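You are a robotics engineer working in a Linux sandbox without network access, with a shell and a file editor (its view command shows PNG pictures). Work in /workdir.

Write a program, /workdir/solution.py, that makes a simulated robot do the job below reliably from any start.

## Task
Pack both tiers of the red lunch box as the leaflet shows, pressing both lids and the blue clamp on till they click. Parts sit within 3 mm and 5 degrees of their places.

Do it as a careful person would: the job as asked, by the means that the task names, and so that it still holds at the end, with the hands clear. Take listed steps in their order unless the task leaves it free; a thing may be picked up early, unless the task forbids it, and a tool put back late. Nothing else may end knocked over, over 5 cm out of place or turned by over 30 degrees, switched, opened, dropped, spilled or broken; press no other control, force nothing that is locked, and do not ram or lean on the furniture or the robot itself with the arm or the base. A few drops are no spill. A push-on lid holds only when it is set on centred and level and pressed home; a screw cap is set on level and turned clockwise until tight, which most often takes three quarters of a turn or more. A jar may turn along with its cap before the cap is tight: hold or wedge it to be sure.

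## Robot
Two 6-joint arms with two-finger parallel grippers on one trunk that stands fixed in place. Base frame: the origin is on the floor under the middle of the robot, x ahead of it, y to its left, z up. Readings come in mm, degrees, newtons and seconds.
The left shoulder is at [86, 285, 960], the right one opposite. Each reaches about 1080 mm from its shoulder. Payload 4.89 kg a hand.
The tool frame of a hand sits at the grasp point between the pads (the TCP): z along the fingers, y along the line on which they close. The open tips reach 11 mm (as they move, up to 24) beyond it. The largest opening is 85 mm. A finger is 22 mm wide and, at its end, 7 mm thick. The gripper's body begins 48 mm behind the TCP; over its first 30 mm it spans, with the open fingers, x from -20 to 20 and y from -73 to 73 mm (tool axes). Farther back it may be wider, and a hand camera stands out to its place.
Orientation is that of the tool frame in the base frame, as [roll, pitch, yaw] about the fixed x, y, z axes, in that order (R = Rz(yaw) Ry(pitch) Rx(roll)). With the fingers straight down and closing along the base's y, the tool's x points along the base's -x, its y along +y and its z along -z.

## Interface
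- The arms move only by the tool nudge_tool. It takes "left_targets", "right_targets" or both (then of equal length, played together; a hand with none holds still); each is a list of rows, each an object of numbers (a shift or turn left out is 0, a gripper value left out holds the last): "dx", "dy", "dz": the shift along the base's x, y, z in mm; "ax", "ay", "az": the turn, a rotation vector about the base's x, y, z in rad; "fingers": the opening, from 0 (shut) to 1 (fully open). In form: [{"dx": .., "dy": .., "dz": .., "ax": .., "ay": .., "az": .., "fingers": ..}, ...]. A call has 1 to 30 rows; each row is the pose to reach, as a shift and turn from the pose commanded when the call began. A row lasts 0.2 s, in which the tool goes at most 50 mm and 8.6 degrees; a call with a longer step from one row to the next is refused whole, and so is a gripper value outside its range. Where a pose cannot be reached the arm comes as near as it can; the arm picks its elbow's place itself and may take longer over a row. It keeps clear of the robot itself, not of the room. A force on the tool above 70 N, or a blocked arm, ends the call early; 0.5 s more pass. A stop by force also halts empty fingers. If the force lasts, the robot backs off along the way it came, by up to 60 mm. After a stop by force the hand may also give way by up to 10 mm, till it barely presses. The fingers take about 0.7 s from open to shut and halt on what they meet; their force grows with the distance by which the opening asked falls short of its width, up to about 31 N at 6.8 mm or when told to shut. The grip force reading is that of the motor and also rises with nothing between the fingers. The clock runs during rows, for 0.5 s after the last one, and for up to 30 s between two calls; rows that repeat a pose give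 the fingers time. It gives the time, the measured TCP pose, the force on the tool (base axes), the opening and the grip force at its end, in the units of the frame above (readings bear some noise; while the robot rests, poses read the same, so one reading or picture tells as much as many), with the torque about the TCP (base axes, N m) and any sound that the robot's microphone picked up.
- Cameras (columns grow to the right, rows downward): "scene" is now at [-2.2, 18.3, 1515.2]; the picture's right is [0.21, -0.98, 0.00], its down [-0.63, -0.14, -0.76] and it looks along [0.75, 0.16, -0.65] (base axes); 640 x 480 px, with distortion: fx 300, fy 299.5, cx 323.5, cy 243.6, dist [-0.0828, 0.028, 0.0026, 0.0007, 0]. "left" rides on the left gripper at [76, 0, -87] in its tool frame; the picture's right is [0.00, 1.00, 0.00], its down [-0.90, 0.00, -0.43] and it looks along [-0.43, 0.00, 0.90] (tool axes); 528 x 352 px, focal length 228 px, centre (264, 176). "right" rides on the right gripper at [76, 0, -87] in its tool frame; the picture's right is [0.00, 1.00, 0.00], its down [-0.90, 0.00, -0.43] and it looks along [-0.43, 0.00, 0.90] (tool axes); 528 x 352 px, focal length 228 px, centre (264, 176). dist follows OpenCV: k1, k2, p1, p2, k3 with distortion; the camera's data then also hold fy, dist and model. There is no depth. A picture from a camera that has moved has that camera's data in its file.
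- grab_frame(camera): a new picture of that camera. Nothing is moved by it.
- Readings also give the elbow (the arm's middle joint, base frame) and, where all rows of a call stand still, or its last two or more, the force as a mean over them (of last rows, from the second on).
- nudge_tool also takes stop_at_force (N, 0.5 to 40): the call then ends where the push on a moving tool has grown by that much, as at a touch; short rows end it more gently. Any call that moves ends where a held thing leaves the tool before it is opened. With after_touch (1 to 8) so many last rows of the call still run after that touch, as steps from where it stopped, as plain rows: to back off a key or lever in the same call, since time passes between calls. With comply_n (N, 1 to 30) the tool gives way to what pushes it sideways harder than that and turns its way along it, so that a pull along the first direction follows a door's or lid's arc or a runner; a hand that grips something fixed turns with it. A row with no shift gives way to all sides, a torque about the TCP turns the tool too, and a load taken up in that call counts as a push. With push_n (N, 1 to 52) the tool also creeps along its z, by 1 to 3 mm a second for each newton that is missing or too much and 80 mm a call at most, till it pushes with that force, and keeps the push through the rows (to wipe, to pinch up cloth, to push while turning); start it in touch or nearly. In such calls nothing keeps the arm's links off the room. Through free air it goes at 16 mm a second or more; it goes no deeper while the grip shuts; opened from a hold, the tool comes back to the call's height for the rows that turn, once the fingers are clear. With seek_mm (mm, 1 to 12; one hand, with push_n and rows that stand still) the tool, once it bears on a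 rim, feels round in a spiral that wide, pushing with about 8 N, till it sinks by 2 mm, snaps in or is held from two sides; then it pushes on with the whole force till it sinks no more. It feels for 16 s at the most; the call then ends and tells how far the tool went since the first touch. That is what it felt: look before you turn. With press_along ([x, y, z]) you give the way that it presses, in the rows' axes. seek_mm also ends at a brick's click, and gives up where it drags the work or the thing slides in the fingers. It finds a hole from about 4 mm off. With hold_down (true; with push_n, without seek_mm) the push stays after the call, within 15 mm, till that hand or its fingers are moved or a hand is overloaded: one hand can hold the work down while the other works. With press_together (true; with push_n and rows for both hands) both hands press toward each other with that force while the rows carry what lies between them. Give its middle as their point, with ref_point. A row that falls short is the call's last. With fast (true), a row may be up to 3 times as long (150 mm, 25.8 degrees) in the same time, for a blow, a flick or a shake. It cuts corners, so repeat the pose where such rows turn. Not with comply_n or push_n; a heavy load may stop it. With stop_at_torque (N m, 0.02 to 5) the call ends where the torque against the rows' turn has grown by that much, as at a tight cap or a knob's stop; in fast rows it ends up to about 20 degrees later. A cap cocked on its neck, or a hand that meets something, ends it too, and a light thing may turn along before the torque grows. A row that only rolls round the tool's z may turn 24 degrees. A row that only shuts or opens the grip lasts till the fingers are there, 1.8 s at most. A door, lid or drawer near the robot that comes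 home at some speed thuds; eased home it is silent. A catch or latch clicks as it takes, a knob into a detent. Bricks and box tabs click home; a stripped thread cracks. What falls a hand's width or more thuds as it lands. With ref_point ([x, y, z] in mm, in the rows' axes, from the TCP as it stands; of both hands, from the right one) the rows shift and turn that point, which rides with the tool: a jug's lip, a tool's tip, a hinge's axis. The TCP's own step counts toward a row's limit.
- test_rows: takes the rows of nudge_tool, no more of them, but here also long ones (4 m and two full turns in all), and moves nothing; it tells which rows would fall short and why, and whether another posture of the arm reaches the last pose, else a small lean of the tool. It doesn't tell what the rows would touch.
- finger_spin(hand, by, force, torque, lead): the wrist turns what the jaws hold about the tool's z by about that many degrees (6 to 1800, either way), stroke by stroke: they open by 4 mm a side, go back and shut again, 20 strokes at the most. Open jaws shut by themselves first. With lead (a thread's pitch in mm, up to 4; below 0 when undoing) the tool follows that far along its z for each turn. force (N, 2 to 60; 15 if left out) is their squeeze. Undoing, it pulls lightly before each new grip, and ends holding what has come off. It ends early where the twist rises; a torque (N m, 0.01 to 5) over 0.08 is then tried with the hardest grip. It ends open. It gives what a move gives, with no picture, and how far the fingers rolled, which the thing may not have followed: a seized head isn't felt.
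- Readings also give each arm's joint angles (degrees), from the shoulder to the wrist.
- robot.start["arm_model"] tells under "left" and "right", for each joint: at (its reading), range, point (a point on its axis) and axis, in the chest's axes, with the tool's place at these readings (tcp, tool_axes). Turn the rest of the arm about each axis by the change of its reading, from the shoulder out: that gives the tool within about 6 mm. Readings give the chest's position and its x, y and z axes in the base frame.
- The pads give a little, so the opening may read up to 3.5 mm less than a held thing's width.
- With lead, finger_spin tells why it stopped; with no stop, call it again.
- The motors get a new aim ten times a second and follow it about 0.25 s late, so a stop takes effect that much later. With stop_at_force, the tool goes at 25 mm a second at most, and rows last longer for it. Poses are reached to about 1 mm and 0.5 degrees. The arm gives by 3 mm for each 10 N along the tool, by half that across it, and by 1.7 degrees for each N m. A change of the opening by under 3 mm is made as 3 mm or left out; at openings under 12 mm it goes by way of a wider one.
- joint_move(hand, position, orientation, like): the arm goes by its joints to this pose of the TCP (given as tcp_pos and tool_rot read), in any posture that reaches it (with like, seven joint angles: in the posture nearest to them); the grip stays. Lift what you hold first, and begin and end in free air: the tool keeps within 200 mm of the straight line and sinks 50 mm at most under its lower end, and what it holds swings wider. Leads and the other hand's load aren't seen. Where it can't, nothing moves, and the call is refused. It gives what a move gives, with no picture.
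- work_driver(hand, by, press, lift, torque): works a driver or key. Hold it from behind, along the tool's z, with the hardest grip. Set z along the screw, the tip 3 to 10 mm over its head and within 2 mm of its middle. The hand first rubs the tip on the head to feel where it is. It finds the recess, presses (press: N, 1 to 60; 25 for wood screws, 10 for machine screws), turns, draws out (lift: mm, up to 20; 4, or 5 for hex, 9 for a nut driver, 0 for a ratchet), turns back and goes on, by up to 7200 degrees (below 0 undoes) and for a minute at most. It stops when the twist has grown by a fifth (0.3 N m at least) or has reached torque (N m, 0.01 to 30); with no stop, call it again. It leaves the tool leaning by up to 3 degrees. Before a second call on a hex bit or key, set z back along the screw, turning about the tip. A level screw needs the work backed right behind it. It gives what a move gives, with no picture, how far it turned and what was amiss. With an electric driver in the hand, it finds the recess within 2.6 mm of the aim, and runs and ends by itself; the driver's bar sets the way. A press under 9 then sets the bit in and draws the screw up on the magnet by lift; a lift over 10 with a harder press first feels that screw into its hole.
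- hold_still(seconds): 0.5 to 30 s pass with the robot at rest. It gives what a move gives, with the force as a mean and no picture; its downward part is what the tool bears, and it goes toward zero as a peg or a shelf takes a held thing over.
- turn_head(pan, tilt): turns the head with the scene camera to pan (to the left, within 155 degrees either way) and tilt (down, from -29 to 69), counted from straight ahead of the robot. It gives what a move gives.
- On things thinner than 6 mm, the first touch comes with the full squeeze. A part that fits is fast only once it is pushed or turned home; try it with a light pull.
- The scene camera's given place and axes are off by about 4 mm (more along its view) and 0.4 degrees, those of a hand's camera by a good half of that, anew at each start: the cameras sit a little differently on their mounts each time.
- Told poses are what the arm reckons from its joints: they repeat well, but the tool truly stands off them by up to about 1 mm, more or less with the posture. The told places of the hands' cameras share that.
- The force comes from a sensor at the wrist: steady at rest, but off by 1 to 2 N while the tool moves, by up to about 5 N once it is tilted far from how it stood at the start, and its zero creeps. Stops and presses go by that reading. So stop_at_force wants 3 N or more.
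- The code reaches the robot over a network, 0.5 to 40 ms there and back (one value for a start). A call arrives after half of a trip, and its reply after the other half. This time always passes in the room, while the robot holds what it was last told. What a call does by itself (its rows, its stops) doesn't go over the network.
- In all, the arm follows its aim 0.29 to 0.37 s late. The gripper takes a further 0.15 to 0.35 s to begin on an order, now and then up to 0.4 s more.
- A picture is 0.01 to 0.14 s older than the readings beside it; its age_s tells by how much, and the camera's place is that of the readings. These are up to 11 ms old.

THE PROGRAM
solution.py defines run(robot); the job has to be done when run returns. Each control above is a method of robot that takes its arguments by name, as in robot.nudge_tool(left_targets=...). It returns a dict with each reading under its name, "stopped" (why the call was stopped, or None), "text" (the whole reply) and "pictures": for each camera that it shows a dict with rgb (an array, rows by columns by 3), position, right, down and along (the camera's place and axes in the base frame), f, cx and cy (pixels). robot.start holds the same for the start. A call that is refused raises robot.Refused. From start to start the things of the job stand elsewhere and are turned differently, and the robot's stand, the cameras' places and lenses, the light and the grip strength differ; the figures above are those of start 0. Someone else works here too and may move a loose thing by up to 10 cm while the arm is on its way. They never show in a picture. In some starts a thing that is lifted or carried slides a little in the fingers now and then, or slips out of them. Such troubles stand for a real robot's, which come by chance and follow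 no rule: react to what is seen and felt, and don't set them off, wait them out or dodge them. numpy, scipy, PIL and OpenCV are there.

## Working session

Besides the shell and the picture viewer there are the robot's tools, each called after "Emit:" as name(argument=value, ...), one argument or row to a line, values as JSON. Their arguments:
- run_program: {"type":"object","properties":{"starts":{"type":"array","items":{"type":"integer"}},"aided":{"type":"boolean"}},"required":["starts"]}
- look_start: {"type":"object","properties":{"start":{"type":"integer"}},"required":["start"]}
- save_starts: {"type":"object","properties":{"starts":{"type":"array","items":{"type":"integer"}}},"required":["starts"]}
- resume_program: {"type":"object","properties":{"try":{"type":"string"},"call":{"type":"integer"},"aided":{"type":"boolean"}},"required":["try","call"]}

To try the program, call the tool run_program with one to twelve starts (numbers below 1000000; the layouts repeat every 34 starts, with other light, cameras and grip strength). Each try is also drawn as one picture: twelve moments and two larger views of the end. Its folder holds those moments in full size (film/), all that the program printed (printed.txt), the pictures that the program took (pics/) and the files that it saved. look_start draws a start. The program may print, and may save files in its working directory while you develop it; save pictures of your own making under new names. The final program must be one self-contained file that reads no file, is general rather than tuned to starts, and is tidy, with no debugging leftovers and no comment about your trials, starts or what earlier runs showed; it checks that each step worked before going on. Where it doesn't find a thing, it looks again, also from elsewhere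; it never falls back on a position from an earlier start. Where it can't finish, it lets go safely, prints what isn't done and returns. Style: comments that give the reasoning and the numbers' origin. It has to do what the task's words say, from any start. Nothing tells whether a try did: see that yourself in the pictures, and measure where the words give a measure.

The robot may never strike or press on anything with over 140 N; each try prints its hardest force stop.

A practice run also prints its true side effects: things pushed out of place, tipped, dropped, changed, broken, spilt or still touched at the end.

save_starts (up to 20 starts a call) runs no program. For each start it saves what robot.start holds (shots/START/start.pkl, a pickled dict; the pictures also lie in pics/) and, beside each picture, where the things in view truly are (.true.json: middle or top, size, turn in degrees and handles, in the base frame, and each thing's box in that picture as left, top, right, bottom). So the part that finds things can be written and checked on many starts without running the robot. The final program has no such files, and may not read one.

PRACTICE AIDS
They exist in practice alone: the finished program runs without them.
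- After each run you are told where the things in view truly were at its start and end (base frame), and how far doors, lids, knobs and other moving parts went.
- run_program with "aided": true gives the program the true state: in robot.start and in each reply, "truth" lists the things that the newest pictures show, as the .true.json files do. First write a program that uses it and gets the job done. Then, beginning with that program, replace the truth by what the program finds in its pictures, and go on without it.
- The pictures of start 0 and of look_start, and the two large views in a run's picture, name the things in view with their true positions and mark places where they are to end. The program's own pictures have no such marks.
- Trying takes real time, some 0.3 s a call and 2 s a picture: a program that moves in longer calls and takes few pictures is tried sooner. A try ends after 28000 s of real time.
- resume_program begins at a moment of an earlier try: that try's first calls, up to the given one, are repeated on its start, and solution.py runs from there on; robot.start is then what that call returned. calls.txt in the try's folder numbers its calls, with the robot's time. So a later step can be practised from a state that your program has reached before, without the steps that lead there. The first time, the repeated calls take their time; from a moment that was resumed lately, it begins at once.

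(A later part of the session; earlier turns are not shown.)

View /workdir/tmp/a.png

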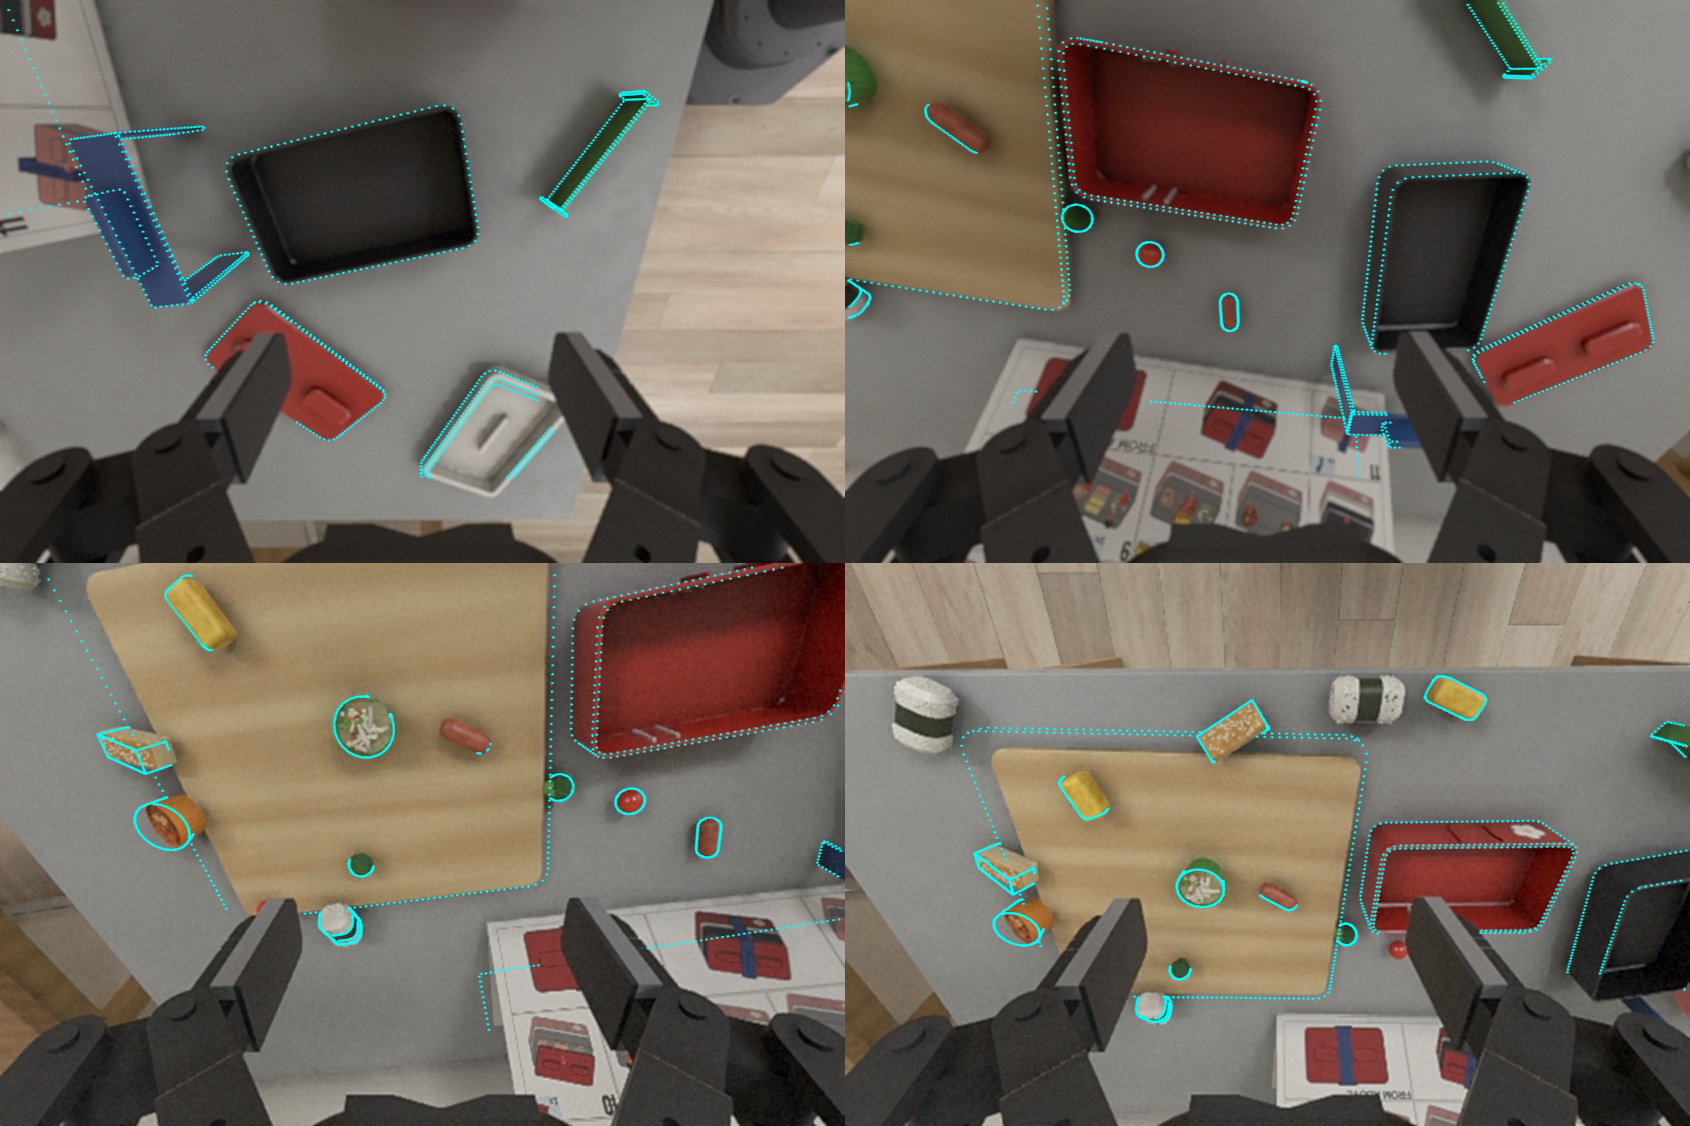

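```bash
cd /workdir && ls && wc -l src/*.py dev/*.py && cat src/a_geometry.py src/b_shapes.py
```

```text
dev
pics
runs
shots
solution.py
src
start0
tmp
   153 src/a_geometry.py
   161 src/b_shapes.py
   274 src/c_vision.py
   262 src/d_table.py
    29 dev/data.py
    81 dev/explib.py
    34 dev/m1.py
    27 dev/m2.py
    45 dev/m3.py
    83 dev/meas.py
   850 dev/sol.py
   105 dev/survey_prog.py
     7 dev/t1.py
    22 dev/t2.py
  2133 total
"""Pack the two-tier lunch box as its leaflet shows.

The hand cameras survey the table and a 3-D model of every part is fitted to the
edges in their pictures.  Each part is then looked at closely, gripped, measured
again in the hand, set into its place and measured there.  A part that lies on its
side, or that no single arm can take to its place, is first set down upright on a
free spot.  Lengths are in mm, angles in degrees, forces in N; a pose is a 4 x 4
matrix in the base frame.
"""
import functools
import itertools

import cv2
import numpy as np
from scipy import ndimage
from scipy.spatial import ConvexHull, cKDTree
from scipy.spatial.transform import Rotation

X, Y, Z = np.eye(3)


class Trouble(Exception):
    """Something that keeps the job from being finished."""


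# ------------------------------------------------------------------ geometry

def pose(place=(0, 0, 0), axes=np.eye(3)):
    matrix = np.eye(4)
    matrix[:3, :3], matrix[:3, 3] = axes, place
    return matrix


def turn(vector):
    """Rotation matrix of a rotation vector in degrees."""
    return cv2.Rodrigues(np.radians(np.asarray(vector, float)))[0]


def turn_vector(axes):
    return Rotation.from_matrix(axes).as_rotvec(degrees=True)


def inverse(matrix):
    return pose(-matrix[:3, :3].T @ matrix[:3, 3], matrix[:3, :3].T)


def moved(matrix, points):
    return points @ matrix[:3, :3].T + matrix[:3, 3]


def shifted(matrix, shift):
    return pose(matrix[:3, 3] + shift, matrix[:3, :3])


def unit(vector):
    return vector / np.maximum(np.linalg.norm(vector, axis=-1, keepdims=True), 1e-9)


def length(vector):
    return float(np.linalg.norm(vector))


def angle(a, b):
    return float(np.degrees(np.arccos(np.clip(a @ b, -1, 1))))


def heading(vector):
    return float(np.degrees(np.arctan2(vector[1], vector[0])))


def turn_onto(a, b):
    """The shortest rotation that takes direction a to direction b."""
    axis = np.cross(a, b)
    if length(axis) < 1e-6:
        axis = np.cross(a, X if abs(a[0]) < 0.9 else Y)
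    return turn(unit(axis) * angle(a, b))


def block(xs, ys, zs):
    return np.array(list(itertools.product(xs, ys, zs)), float)


def rounded(long, wide, radius, z, steps=4, x=0):
    """The corners of a level rectangle with rounded corners, anticlockwise."""
    points = []
    for k, (sx, sy) in enumerate(((1, 1), (-1, 1), (-1, -1), (1, -1))):
        for a in np.radians(np.linspace(90 * k, 90 * k + 90, steps)):
            points.append((x + sx * (long / 2 - radius) + radius * np.cos(a),
                           sy * (wide / 2 - radius) + radius * np.sin(a), z))
    return np.array(points)


def slab(long, wide, radius, low, high, x=0):
    return np.vstack([rounded(long, wide, radius, z, x=x) for z in (low, high)])


def lathed(profile, steps=20):
    """Points of a body of revolution about z; the profile lists (radius, z)."""
    around = np.linspace(0, 2 * np.pi, steps, endpoint=False)
    return np.array([(r * np.cos(a), r * np.sin(a), z) for r, z in profile for a in around])


def wall(thick, low, high):
    """The 172 x 104 wall of a box part, as convex pieces."""
    rings = [rounded(172 - 2 * t, 104 - 2 * t, 12 - t, z, 3) for t in (0, thick) for z in (low, high)]
    return [np.array([ring[k] for ring in rings for k in (i - 1, i)]) for i in range(12)]


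def edge_rows(a, b, normal, other, inner, spacing):
    """Samples of the edge a-b: place, direction, the two faces' normals, and
    whether it also shows when both faces are in view."""
    count = max(1, round(length(b - a) / spacing))
    places = a + np.outer((np.arange(count) + 0.5) / count, b - a)
    return np.hstack([places, np.tile(np.r_[unit(b - a), normal, other, inner], (count, 1))])


def hull_edges(points, spacing):
    hull = ConvexHull(points)
    rows = []
    for i, (face, neighbours) in enumerate(zip(hull.simplices, hull.neighbors)):
        for k, j in enumerate(neighbours):
            normal, other = hull.equations[[i, j], :3]
            bend = angle(normal, other)
            if j > i and bend > 1:
                rows.append(edge_rows(*points[np.delete(face, k)], normal, other, bend > 70, spacing))
    return np.vstack(rows)


def loop_edges(loop, spacing, facing=None):
    """Samples of a line drawn on a surface that faces one way, or else outward."""
    rows = []
    for a, b in zip(loop, np.roll(loop, 1, 0)):
        normal = unit((a + b) / 2 - loop.mean(0)) if facing is None else facing
        rows.append(edge_rows(a, b, normal, normal, True, spacing))
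    return np.vstack(rows)


def skin(points, spacing):
    """Points all over the hull of these points, each with its normal."""
    hull = ConvexHull(points)
    rows = []
    for face, plane in zip(hull.simplices, hull.equations):
        corners = points[face]
        n = int(np.linalg.norm(corners - np.roll(corners, 1, 0), axis=1).max() / spacing) + 1
        i, j = np.triu_indices(n + 1)
        places = np.c_[i, j - i, n - j] @ corners / n
        rows.append(np.hstack([places, np.tile(plane[:3], (len(places), 1))]))
    rows = np.vstack(rows)
    return rows[np.unique(np.floor(rows[:, :3] / spacing + 0.37), axis=0, return_index=True)[1]]


def hull_planes(points):
    return np.unique(ConvexHull(points).equations.round(3), axis=0)


# -------------------------------------------------------------------- shapes

class Shape:
    """A rigid part: convex solids, and the edges that a camera can see of them.

    The solids are given standing on z = 0 with their length along x; the part's own
    frame sits in their middle.  `outline` replaces the solids where their edges
    would not be the visible ones, and `lines` adds loops as (points, facing).
    """

    def __init__(self, name, colour, solids, outline=None, lines=(), form='flat'):
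        self.name, self.colour, self.form = name, colour, form
        corners = np.vstack(solids)
        self.half = np.ptp(corners, axis=0) / 2
        middle = Z * self.half[2]
        self.radius = np.linalg.norm(corners - middle, axis=1).max()
        self.corners = (corners - middle)[ConvexHull(corners).vertices]
        self.outline = [points - middle for points in outline or solids]
        self.planes = [hull_planes(points - middle) for points in solids]
        spacing = float(np.clip(self.radius / 20, 1.5, 6))
        self.edges = np.vstack([hull_edges(points, spacing) for points in self.outline]
                               + [loop_edges(loop - middle, spacing, facing) for loop, facing in lines])
        self.skin = np.vstack([skin(points - middle, 2 if self.radius < 150 else 5) for points in solids])
        self.sparse = self.skin[np.random.default_rng(0).permutation(len(self.skin))[:150]]


def lying(points, height):
    """Lays a body that was built along z down along x, its axis at this height."""
    return points[:, ::-1] + Z * height


def cushion(size, radius):
    """A block with all edges rounded."""
    fan = unit(np.array([v for v in itertools.product((0, 1), repeat=3) if any(v)], float))
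    octant = np.array(size) / 2 - radius + radius * fan
    return np.vstack([octant * signs for signs in block(*[(-1, 1)] * 3)]) + Z * size[2] / 2


def ball(radius, height):
    return lathed([(radius * np.cos(a), height / 2 * (1 + np.sin(a)))
                   for a in np.radians(np.linspace(-82, 82, 11))])


def cup(name, colour):
    return Shape(name, colour, [lathed([(18.3, 0), (22.4, 27)], 24)], form='round')


# Sizes as measured with the hand cameras and by touch.
BOX = Shape('lunch box', 'red',
            wall(3, 0, 46) + [slab(166, 98, 9, 0, 4)]
            + [block((x - 2, x + 2), (52 * s, 55.5 * s), (10, 40)) for x in (-17, 17) for s in (-1, 1)],
            outline=[np.vstack([slab(172, 104, 12, 1.7, 46), rounded(169, 101, 10.5, 0)])],
            lines=[(rounded(166, 98, 9, 46), Z)])
DIVIDER = Shape('divider', 'green',
                [block((-46.5, 46.5), (-1, 1), (0, 34))]
                + [block((46.5 * s, 48.5 * s), (-7, 7), (0, 34)) for s in (-1, 1)])
INNER_LID = Shape('white lid', 'white',
                  wall(6.5, 7, 21) + [slab(165, 97, 8.5, 0, 2.5), block((-30, 30), (-3, 3), (2.5, 15))],
                  outline=[slab(172, 104, 12, 7, 21)], lines=[(rounded(159, 91, 5.5, 21), Z)])
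TIER = Shape('upper tier', 'black', wall(3, 7, 46) + [slab(158, 90, 5, 0, 9.5)],
             outline=[slab(172, 104, 12, 7, 46)])
LID = Shape('red lid', 'red',
            [slab(172, 104, 12, 7, 9.7), slab(165, 97, 8.5, 0, 7)]
            + [slab(52, 26, 8, 9.7, 21.5, x) for x in (-42.5, 42.5)],
            outline=[slab(172, 104, 12, 7, 9.7)])
CLAMP = Shape('clamp', 'blue',
              [block((-55.5, 55.5), (-14, 14), (92.5, 95)), block((-25, 25), (-4, 4), (95, 115))]
              + [block((53 * s, 55.5 * s), (-14, 14), (0, 92.5)) for s in (-1, 1)])
ROLL = Shape('rice roll', 'rice',
             [lying(np.vstack([slab(29.6, 31.8, 10, -21.2, 21.2), slab(22, 24, 7, -26, 26)]), 14.8)],
             lines=[(lying(rounded(29.6, 31.8, 10, x), 14.8), None) for x in (-9, 9)], form='long')
TOAST = Shape('toast finger', 'toast', [block((-26, 26), (-11.4, 11.4), (0, 19.4))], form='long')
OMELETTE = Shape('omelette slice', 'yellow', [cushion((40.3, 20.3, 24.2), 5)], form='long')
SAUSAGE = Shape('sausage', 'sausage',
                [lying(lathed([(r, s * x) for r, x in ((8.8, 14.2), (7.6, 18), (4.8, 20.9), (1.5, 22))
                               for s in (-1, 1)], 16), 8.8)], form='long')
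SALAD, STEW = cup('salad cup', 'salad'), cup('stew cup', 'orange')
TOMATO = Shape('tomato', 'tomato', [ball(11.9, 22)], form='round')
BROCCOLI = Shape('broccoli', 'green', [ball(11.9, 24.4)], form='round')
BOARD = Shape('board', 'wood', [slab(320, 330, 16, 0, 12)])
# An A3 sheet that leans back by 30 degrees, toward +y.
LEAFLET = Shape('leaflet', 'white',
                [block((-210, 210), (0, 1), (-148.5, 148.5)) @ turn(X * 30) + Z * 129])

# Ranges of hue, saturation and brightness, in a picture that is balanced on the
# grey table and scaled so that the table's brightness is 1.
COLOURS = {
    'table': ((-60, 300), (0, 0.13), (0.5, 1.35)),
    'white': ((-60, 300), (0, 0.2), (1.17, 9)),
    'black': ((-60, 300), (0, 0.45), (0, 0.42)),
    'red': ((-12, 10), (0.45, 1), (0.2, 9)),
    'tomato': ((-8, 10), (0.5, 1), (0.5, 9)),
    'sausage': ((7.5, 19), (0.35, 0.78), (0.45, 9)),
    'orange': ((10, 31), (0.55, 1), (0.3, 9)),
    'wood': ((27, 44), (0.2, 0.62), (0.4, 9)),
    'yellow': ((38, 52), (0.56, 1), (0.5, 9)),
    'green': ((70, 160), (0.22, 1), (0.12, 9)),
    'blue': ((205, 245), (0.28, 1), (0.12, 9)),
}
# Colours that may be taken for one another.
LOOK_ALIKES = ({'red', 'tomato', 'sausage', 'orange'}, {'orange', 'toast', 'yellow', 'salad'},
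               {'green', 'salad'}, {'white', 'black', 'rice'}, {'rice', 'salad'})


class Thing:
    """One thing on the table: a shape and where it is believed to be."""

    def __init__(self, shape, place):
        self.shape, self.pose = shape, place
        self.score = 0.0     # how well the pictures bear the pose out, 0 to 1
        self.slot = None     # its pose in the box's frame, once it has been packed

    @property
    def middle(self):
        return self.pose[:3, 3]

    @property
    def tilt(self):
        return angle(self.pose[:3, 2], Z)

    def corners(self):
        return moved(self.pose, self.shape.corners)

    def cloud(self):
        return moved(self.pose, self.shape.skin[:, :3])

    def covers(self, points, margin=0):
        """Which points lie over its rectangular footprint."""
        local = moved(inverse(self.pose), points)
        return (np.abs(local[..., :2]) < self.shape.half[:2] + margin).all(-1)


# ------------------------------------------------------------------- gripper

CAMERA_PLACE = np.array([76.0, 0, -87])     # in the tool frame
CAMERA_SLANT = 25.5                         # of its view, from the fingers' direction


def tip_reach(opening):
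    """How far the tips reach beyond the TCP: they swing on links of 57.5 mm."""
    return np.sqrt(57.5 ** 2 - (opening / 2 - 5.7) ** 2) - 33


def hand_blocks(opening):
    """The hand as blocks (x0, x1, y0, y1, z0, z1) in the tool frame, mirrored in y.
    The outline was measured from the other hand's camera."""
    gap, tip = opening / 2, tip_reach(opening)
    return np.array([
        (-11, 11, gap, gap + 7, tip - 38, tip),                   # pad
        (-7.5, 7.5, gap + 7, gap + 13.5, tip - 38, tip - 6.5),    # its backing
        (-15, 15, gap, gap + 15.5, tip - 47, tip - 38),           # knuckle
        (-14, 14, gap, gap + 24, tip - 47, tip - 42),
        (-18, 18, gap, gap + 35, tip - 62, tip - 45),             # outer link
        (-20, 20, 0, max(gap + 42, 66), -105, tip - 60),
        (-20, 20, 0, 40, -105, -48),                              # palm
        (-39, 39, 0, 42, -200, -98),                              # body
        (-58, -30, 0, 18, -130, -83),                             # housing
        (30, 94, 0, 16, -130, -78),                               # camera on its stalk
        (-62, 62, 0, 62, -305, -180)])                            # wrist
```

```bash
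cd /workdir && cat src/c_vision.py
```

```text
# -------------------------------------------------------------------- vision

class Camera:
    """What is learned about one hand camera during the job."""

    # How far the told mount may be off: turn (degrees), shift (mm), zoom (%).
    DOUBT = np.array([0.3, 0.3, 0.3, 2.5, 2.5, 4, 0.3])

    def __init__(self):
        self.error = np.zeros(7)
        self.balance = np.ones(3, np.float32)


class View:
    """One picture, with the camera's place and the fingers masked out."""

    def __init__(self, picture, camera, tool, opening):
        self.picture, self.camera = picture, camera
        self.rgb = picture['rgb']
        self.size = np.array(self.rgb.shape[1::-1])
        self.centre = np.array([picture['cx'], picture['cy']]) - 0.5
        self.maps = {}
        self.update()
        self.free = self.finger_mask(tool, opening)

    def update(self):
        """Takes over the camera's present calibration."""
        told = np.array([self.picture[key] for key in ('right', 'down', 'along')], float)
        error = self.camera.error
        self.axes = turn(error[:3]) @ told
        self.eye = np.array(self.picture['position']) + error[3:6] @ told
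        self.focal = self.picture['f'] * (1 + error[6] / 100)

    def project(self, points):
        local = (points - self.eye) @ self.axes.T
        return local[..., :2] / np.maximum(local[..., 2:], 1) * self.focal + self.centre

    def paint(self, canvas, points, value):
        if ((points - self.eye) @ self.axes[2]).max() > 1:
            cv2.fillConvexPoly(canvas, cv2.convexHull(self.project(points).round().astype(np.int32)), value)

    def finger_mask(self, tool, opening):
        fingers = np.zeros(self.rgb.shape[:2], np.uint8)
        for x0, x1, y0, y1, z0, z1 in hand_blocks(opening)[:7]:
            for side in (-1, 1):
                self.paint(fingers, moved(tool, block((x0, x1), (side * y0, side * y1), (z0, z1))), 1)
        # The border also covers the mount's error of a few mm.
        free = 1 - cv2.dilate(fingers, np.ones((11, 11)))
        free[:2] = free[-2:] = free[:, :2] = free[:, -2:] = 0
        return free

    def read(self, image, pixels):
        """The image's values at these pixels, 0 outside it."""
        flat = pixels.reshape(-1, 2).astype(np.float32)
        padded = np.vstack([flat, np.zeros((-len(flat) % 512 or 512, 2), np.float32)])
        values = cv2.remap(image, padded.reshape(-1, 512, 2), None, cv2.INTER_LINEAR)
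        return values.reshape(len(padded), -1)[:len(flat)].reshape(pixels.shape[:-1] + image.shape[2:])

    def greys(self):
        """The roughly neutral pixels where the table's middle may be."""
        grid = block(np.arange(590, 980, 5), np.arange(-480, 620, 5), [TABLE_GUESS])
        pixels = self.project(grid)
        colours = self.read(self.rgb, pixels[self.read(self.free, pixels) > 0]).astype(float)
        return colours[(np.ptp(colours, axis=1) < 0.22 * colours.max(1)) & (colours.mean(1) > 60)]

    def level(self):
        """The table's brightness here: the exposure changes from picture to picture."""
        greys = self.greys()
        usual = 125.0
        return float(np.clip(np.percentile(greys.mean(1), 55), 80, 170)) if len(greys) > 60 else usual

    def balanced(self):
        return self.rgb.astype(np.float32) / (self.camera.balance * np.float32(self.level))

    def contrast(self):
        """Brightness, red-green and yellow-blue.  Brightness counts less, since
        shadows have edges too; the root evens out dark and bright regions."""
        r, g, b = np.sqrt(self.balanced() + 0.1).transpose(2, 0, 1) * 260
        return np.dstack([(r + g + b) / 4.5, r - g, (r + g) / 2 - b])

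    def colour(self, name):
        """How much each pixel looks like this colour, 0 to 255."""
        if name not in self.maps:
            self.maps[name] = (255 * cv2.GaussianBlur(self.classify(name).astype(np.float32), (0, 0), 0.8)
                               ).astype(np.uint8)
        return self.maps[name]

    def classify(self, name):
        smooth = cv2.GaussianBlur(self.balanced(), (0, 0), 0.7)
        hue, saturation, value = cv2.split(cv2.cvtColor(smooth, cv2.COLOR_RGB2HSV))
        hue = (hue + 60) % 360 - 60

        def within(colour):
            return np.logical_and.reduce([(low <= channel) & (channel <= high) for channel, (low, high)
                                          in zip((hue, saturation, value), COLOURS[colour])])

        def closed(mask, size):
            return cv2.morphologyEx(mask.astype(np.uint8), cv2.MORPH_CLOSE, disc(size))

        if name in COLOURS:
            return within(name)
        if name == 'rice':
            return closed(within('white') | within('black'), 5)
        if name == 'salad':
            return closed(within('green'), 21)
        # Toast has the board's colour, but a redder crust with pale seeds on it.
        blue = smooth[..., 2]
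        seeds = within('wood') & (blue - cv2.morphologyEx(blue, cv2.MORPH_OPEN, disc(7)) > 0.09)
        crust = (26 < hue) & (hue < 33.8) & (saturation > 0.47) & (saturation < 0.75) & (value > 0.8)
        crust = closed(seeds | crust, 7)
        return crust if name == 'crust' else np.maximum(crust, within('wood'))


def disc(size):
    return cv2.getStructuringElement(cv2.MORPH_ELLIPSE, (size, size))


def hidden(points, eye, things):
    """Which of the points some thing hides from the eye."""
    result = np.zeros(len(points), bool)
    if not len(points):
        return result
    middle = points.mean(0)
    spread = np.linalg.norm(points - middle, axis=1).max()
    for thing in things:
        along = np.clip((thing.middle - eye) @ (middle - eye) / length(middle - eye) ** 2, 0, 1)
        if length(eye + along * (middle - eye) - thing.middle) > thing.shape.radius + spread:
            continue
        local = inverse(thing.pose)
        planes = np.vstack(thing.shape.planes)
        starts = np.cumsum([0] + [len(p) for p in thing.shape.planes[:-1]])
        # The solids are shrunk a little so that they do not hide their own surface.
        at_eye = planes[:, :3] @ moved(local, eye) + planes[:, 3] + 0.4
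        at_point = moved(local, points) @ planes[:, :3].T + planes[:, 3] + 0.4
        slope = at_eye - at_point
        crossing = at_eye / np.where(np.abs(slope) < 1e-9, 1e-9, slope)
        enter = np.maximum.reduceat(np.where(slope >= 0, crossing, 0), starts, axis=1)
        leave = np.minimum.reduceat(np.where(slope < 0, crossing, 1), starts, axis=1)
        result |= (enter < leave).any(1)
    return result


def seen_edges(thing, view, others):
    """The thing's edge samples that show in the view: places, pixels, the edges'
    normals in the picture (outward on the outline), spacing, and which are outline."""
    edges, axes = thing.shape.edges, thing.pose[:3, :3]
    sight = unit(moved(inverse(thing.pose), view.eye) - edges[:, :3])
    facing = np.stack([(sight * edges[:, k:k + 3]).sum(1) for k in (6, 9)])
    outline = facing[0] * facing[1] < 0
    keep = outline | ((facing.min(0) > 0.15) & (edges[:, 12] > 0))
    edges, outline = edges[keep], outline[keep]
    points = moved(thing.pose, edges[:, :3])
    pixels = view.project(points)
    keep = view.read(view.free, pixels) > 0
    keep[keep] = ~hidden(points[keep], view.eye, others + [thing] * (len(thing.shape.planes) > 1))
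    edges, outline, points, pixels = edges[keep], outline[keep], points[keep], pixels[keep]
    along = view.project(points + edges[:, 3:6] @ axes.T) - pixels
    normals = unit(along)[:, ::-1] * (1, -1)
    outward = view.project(points + (edges[:, 6:9] + edges[:, 9:12]) @ axes.T) - pixels
    normals *= np.where((normals * outward).sum(1) < 0, -1, 1)[:, None]
    return points, pixels, normals, np.linalg.norm(along, axis=1), outline


def match_edges(view, colour, pixels, normals, outline, reach):
    """For each sample, how far along its normal the picture's edge is, and how clear."""
    step = 0.5 if reach < 4 else 1.0
    offsets = np.arange(-reach - 1, reach + 1.01, step)
    across = pixels[:, None] + offsets[:, None] * normals[:, None]
    aside = (normals[:, ::-1] * (1, -1))[:, None]
    profile = view.read(view.contrast, np.stack([across - aside, across, across + aside])).mean(0)
    strength = np.linalg.norm(profile[:, 2:] - profile[:, :-2], axis=2) / (2 * step)
    if reach > 2:
        # From afar, the right edge is the one where the thing's colour ends.
        mask = view.read(view.colour(colour), across) / 255
        strength = np.minimum(strength, 15 + strength / 4)
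        strength += 50 * np.maximum(mask[:, :-2] - mask[:, 2:], 0) * outline[:, None] / (2 * step)
    offsets = offsets[1:-1]
    peak = (strength[:, 1:-1] >= strength[:, :-2]) & (strength[:, 1:-1] >= strength[:, 2:])
    best = np.argmax((strength * np.exp(-(offsets / reach) ** 2))[:, 1:-1] * peak, axis=1)
    rows = np.arange(len(pixels))
    before, at, after = (strength[rows, best + k] for k in range(3))
    found = peak[rows, best]
    refined = offsets[best + 1] + found * step * (before - after) / np.minimum(2 * (before - 2 * at + after), -1e-6)
    return refined, found * np.clip((at - 2) / 8, 0, 1)


def leeway(shift, twist, axes=np.eye(3)):
    """Information matrix of a pose that may be off by so many mm and degrees along
    and about the axes."""
    matrix = np.zeros((6, 6))
    for k, doubt in ((0, shift), (3, twist)):
        matrix[k:k + 3, k:k + 3] = axes @ np.diag(np.ones(3) / np.square(doubt)) @ axes.T
    return matrix


LOOSE = leeway(20, 20)
RESTING = leeway((30, 30, 0.03), (0.02, 0.02, 30))


def fit(things, views, priors, others=(), reaches=(7, 5, 3, 2, 1.5), cameras=()):
    """Moves the things until their edges lie on those in the views, searching ever
    more narrowly (reaches, in pixels).  Each prior holds a thing near where it was.
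    The errors of the given cameras are found along with the poses."""
    starts = [thing.pose for thing in things]
    size = 6 * len(things) + 7 * len(cameras)
    for reach in reaches:
        information, pull, groups = np.zeros((size, size)), np.zeros(size), []
        for i, (thing, start, prior) in enumerate(zip(things, starts, priors)):
            own = np.arange(6 * i, 6 * i + 6)
            information[np.ix_(own, own)] = prior + LOOSE
            pull[own] = prior @ np.r_[start[:3, 3] - thing.middle, turn_vector(start[:3, :3] @ thing.pose[:3, :3].T)]
            rest = [other for other in (*others, *things) if other is not thing]
            for view in views:
                points, pixels, normals, spacing, outline = seen_edges(thing, view, rest)
                if len(points) < 6:
                    continue
                miss, clear = match_edges(view, thing.shape.colour, pixels, normals, outline, reach)
                local = (points - view.eye) @ view.axes.T
                gain = np.c_[normals, -(normals * local[:, :2]).sum(1) / local[:, 2]] * view.focal / local[:, 2:]
                world = gain @ view.axes
                slopes, columns = [world, np.radians(np.cross(points - thing.middle, world))], own
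                if view.camera in cameras:
                    slopes += [np.radians(np.cross(local, gain)), -gain,
                               (normals * (pixels - view.centre)).sum(1, keepdims=True) / 100]
                    columns = np.r_[own, 6 * len(things) + 7 * cameras.index(view.camera) + np.arange(7)]
                groups.append((columns, np.hstack(slopes), miss, clear * np.minimum(spacing, 1.5)))
        for i, camera in enumerate(cameras):
            own = 6 * len(things) + 7 * i + np.arange(7)
            information[own, own] = Camera.DOUBT ** -2.0
            pull[own] = -camera.error * Camera.DOUBT ** -2.0
        change = np.zeros(size)
        for scale in (reach / 2, reach / 3, reach / 4):
            matrix, vector = information.copy(), pull.copy()
            for columns, slopes, miss, weight in groups:
                robust = weight / (1 + ((miss - slopes @ change[columns]) / scale) ** 2) / max(scale, 1) ** 2
                matrix[np.ix_(columns, columns)] += slopes.T @ (slopes * robust[:, None])
                vector[columns] += slopes.T @ (miss * robust)
            change = np.linalg.solve(matrix, vector)
        for i, thing in enumerate(things):
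            step = change[6 * i:6 * i + 6]
            thing.pose = pose(thing.middle + step[:3], turn(step[3:]) @ thing.pose[:3, :3])
        for i, camera in enumerate(cameras):
            camera.error = camera.error + change[6 * len(things) + 7 * i:][:7]
        for view in views if cameras else ():
            view.update()


def seen_skin(thing, view, others, samples):
    """The pixels of those skin samples that face the view and are not hidden."""
    points = moved(thing.pose, samples[:, :3])
    pixels = view.project(points)
    facing = (unit(view.eye - points) * (samples[:, 3:] @ thing.pose[:3, :3].T)).sum(1)
    keep = (facing > 0.3) & (view.read(view.free, pixels) > 0)
    keep[keep] = ~hidden(points[keep], view.eye, list(others) + [thing] * (len(thing.shape.planes) > 1))
    return pixels[keep]


def support(thing, views, others):
    """How well the views bear out the thing's pose, 0 to 1: the share of its edges
    that are there, times a factor for its colour."""
    edges, colours, count = 0.0, [np.zeros(1)], 5.0
    for view in views:
        points, pixels, normals, spacing, outline = seen_edges(thing, view, list(others))
        if len(points) >= 6:
            miss, clear = match_edges(view, thing.shape.colour, pixels, normals, outline, 2)
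            edges += (np.sqrt(clear) / (1 + (miss / 0.8) ** 2)) @ spacing
            count += spacing.sum()
            colours.append(view.read(view.colour(thing.shape.colour),
                                     seen_skin(thing, view, others, thing.shape.sparse)) / 255)
    return edges / count * min(1.0, 0.2 + 1.4 * np.concatenate(colours).mean())
```

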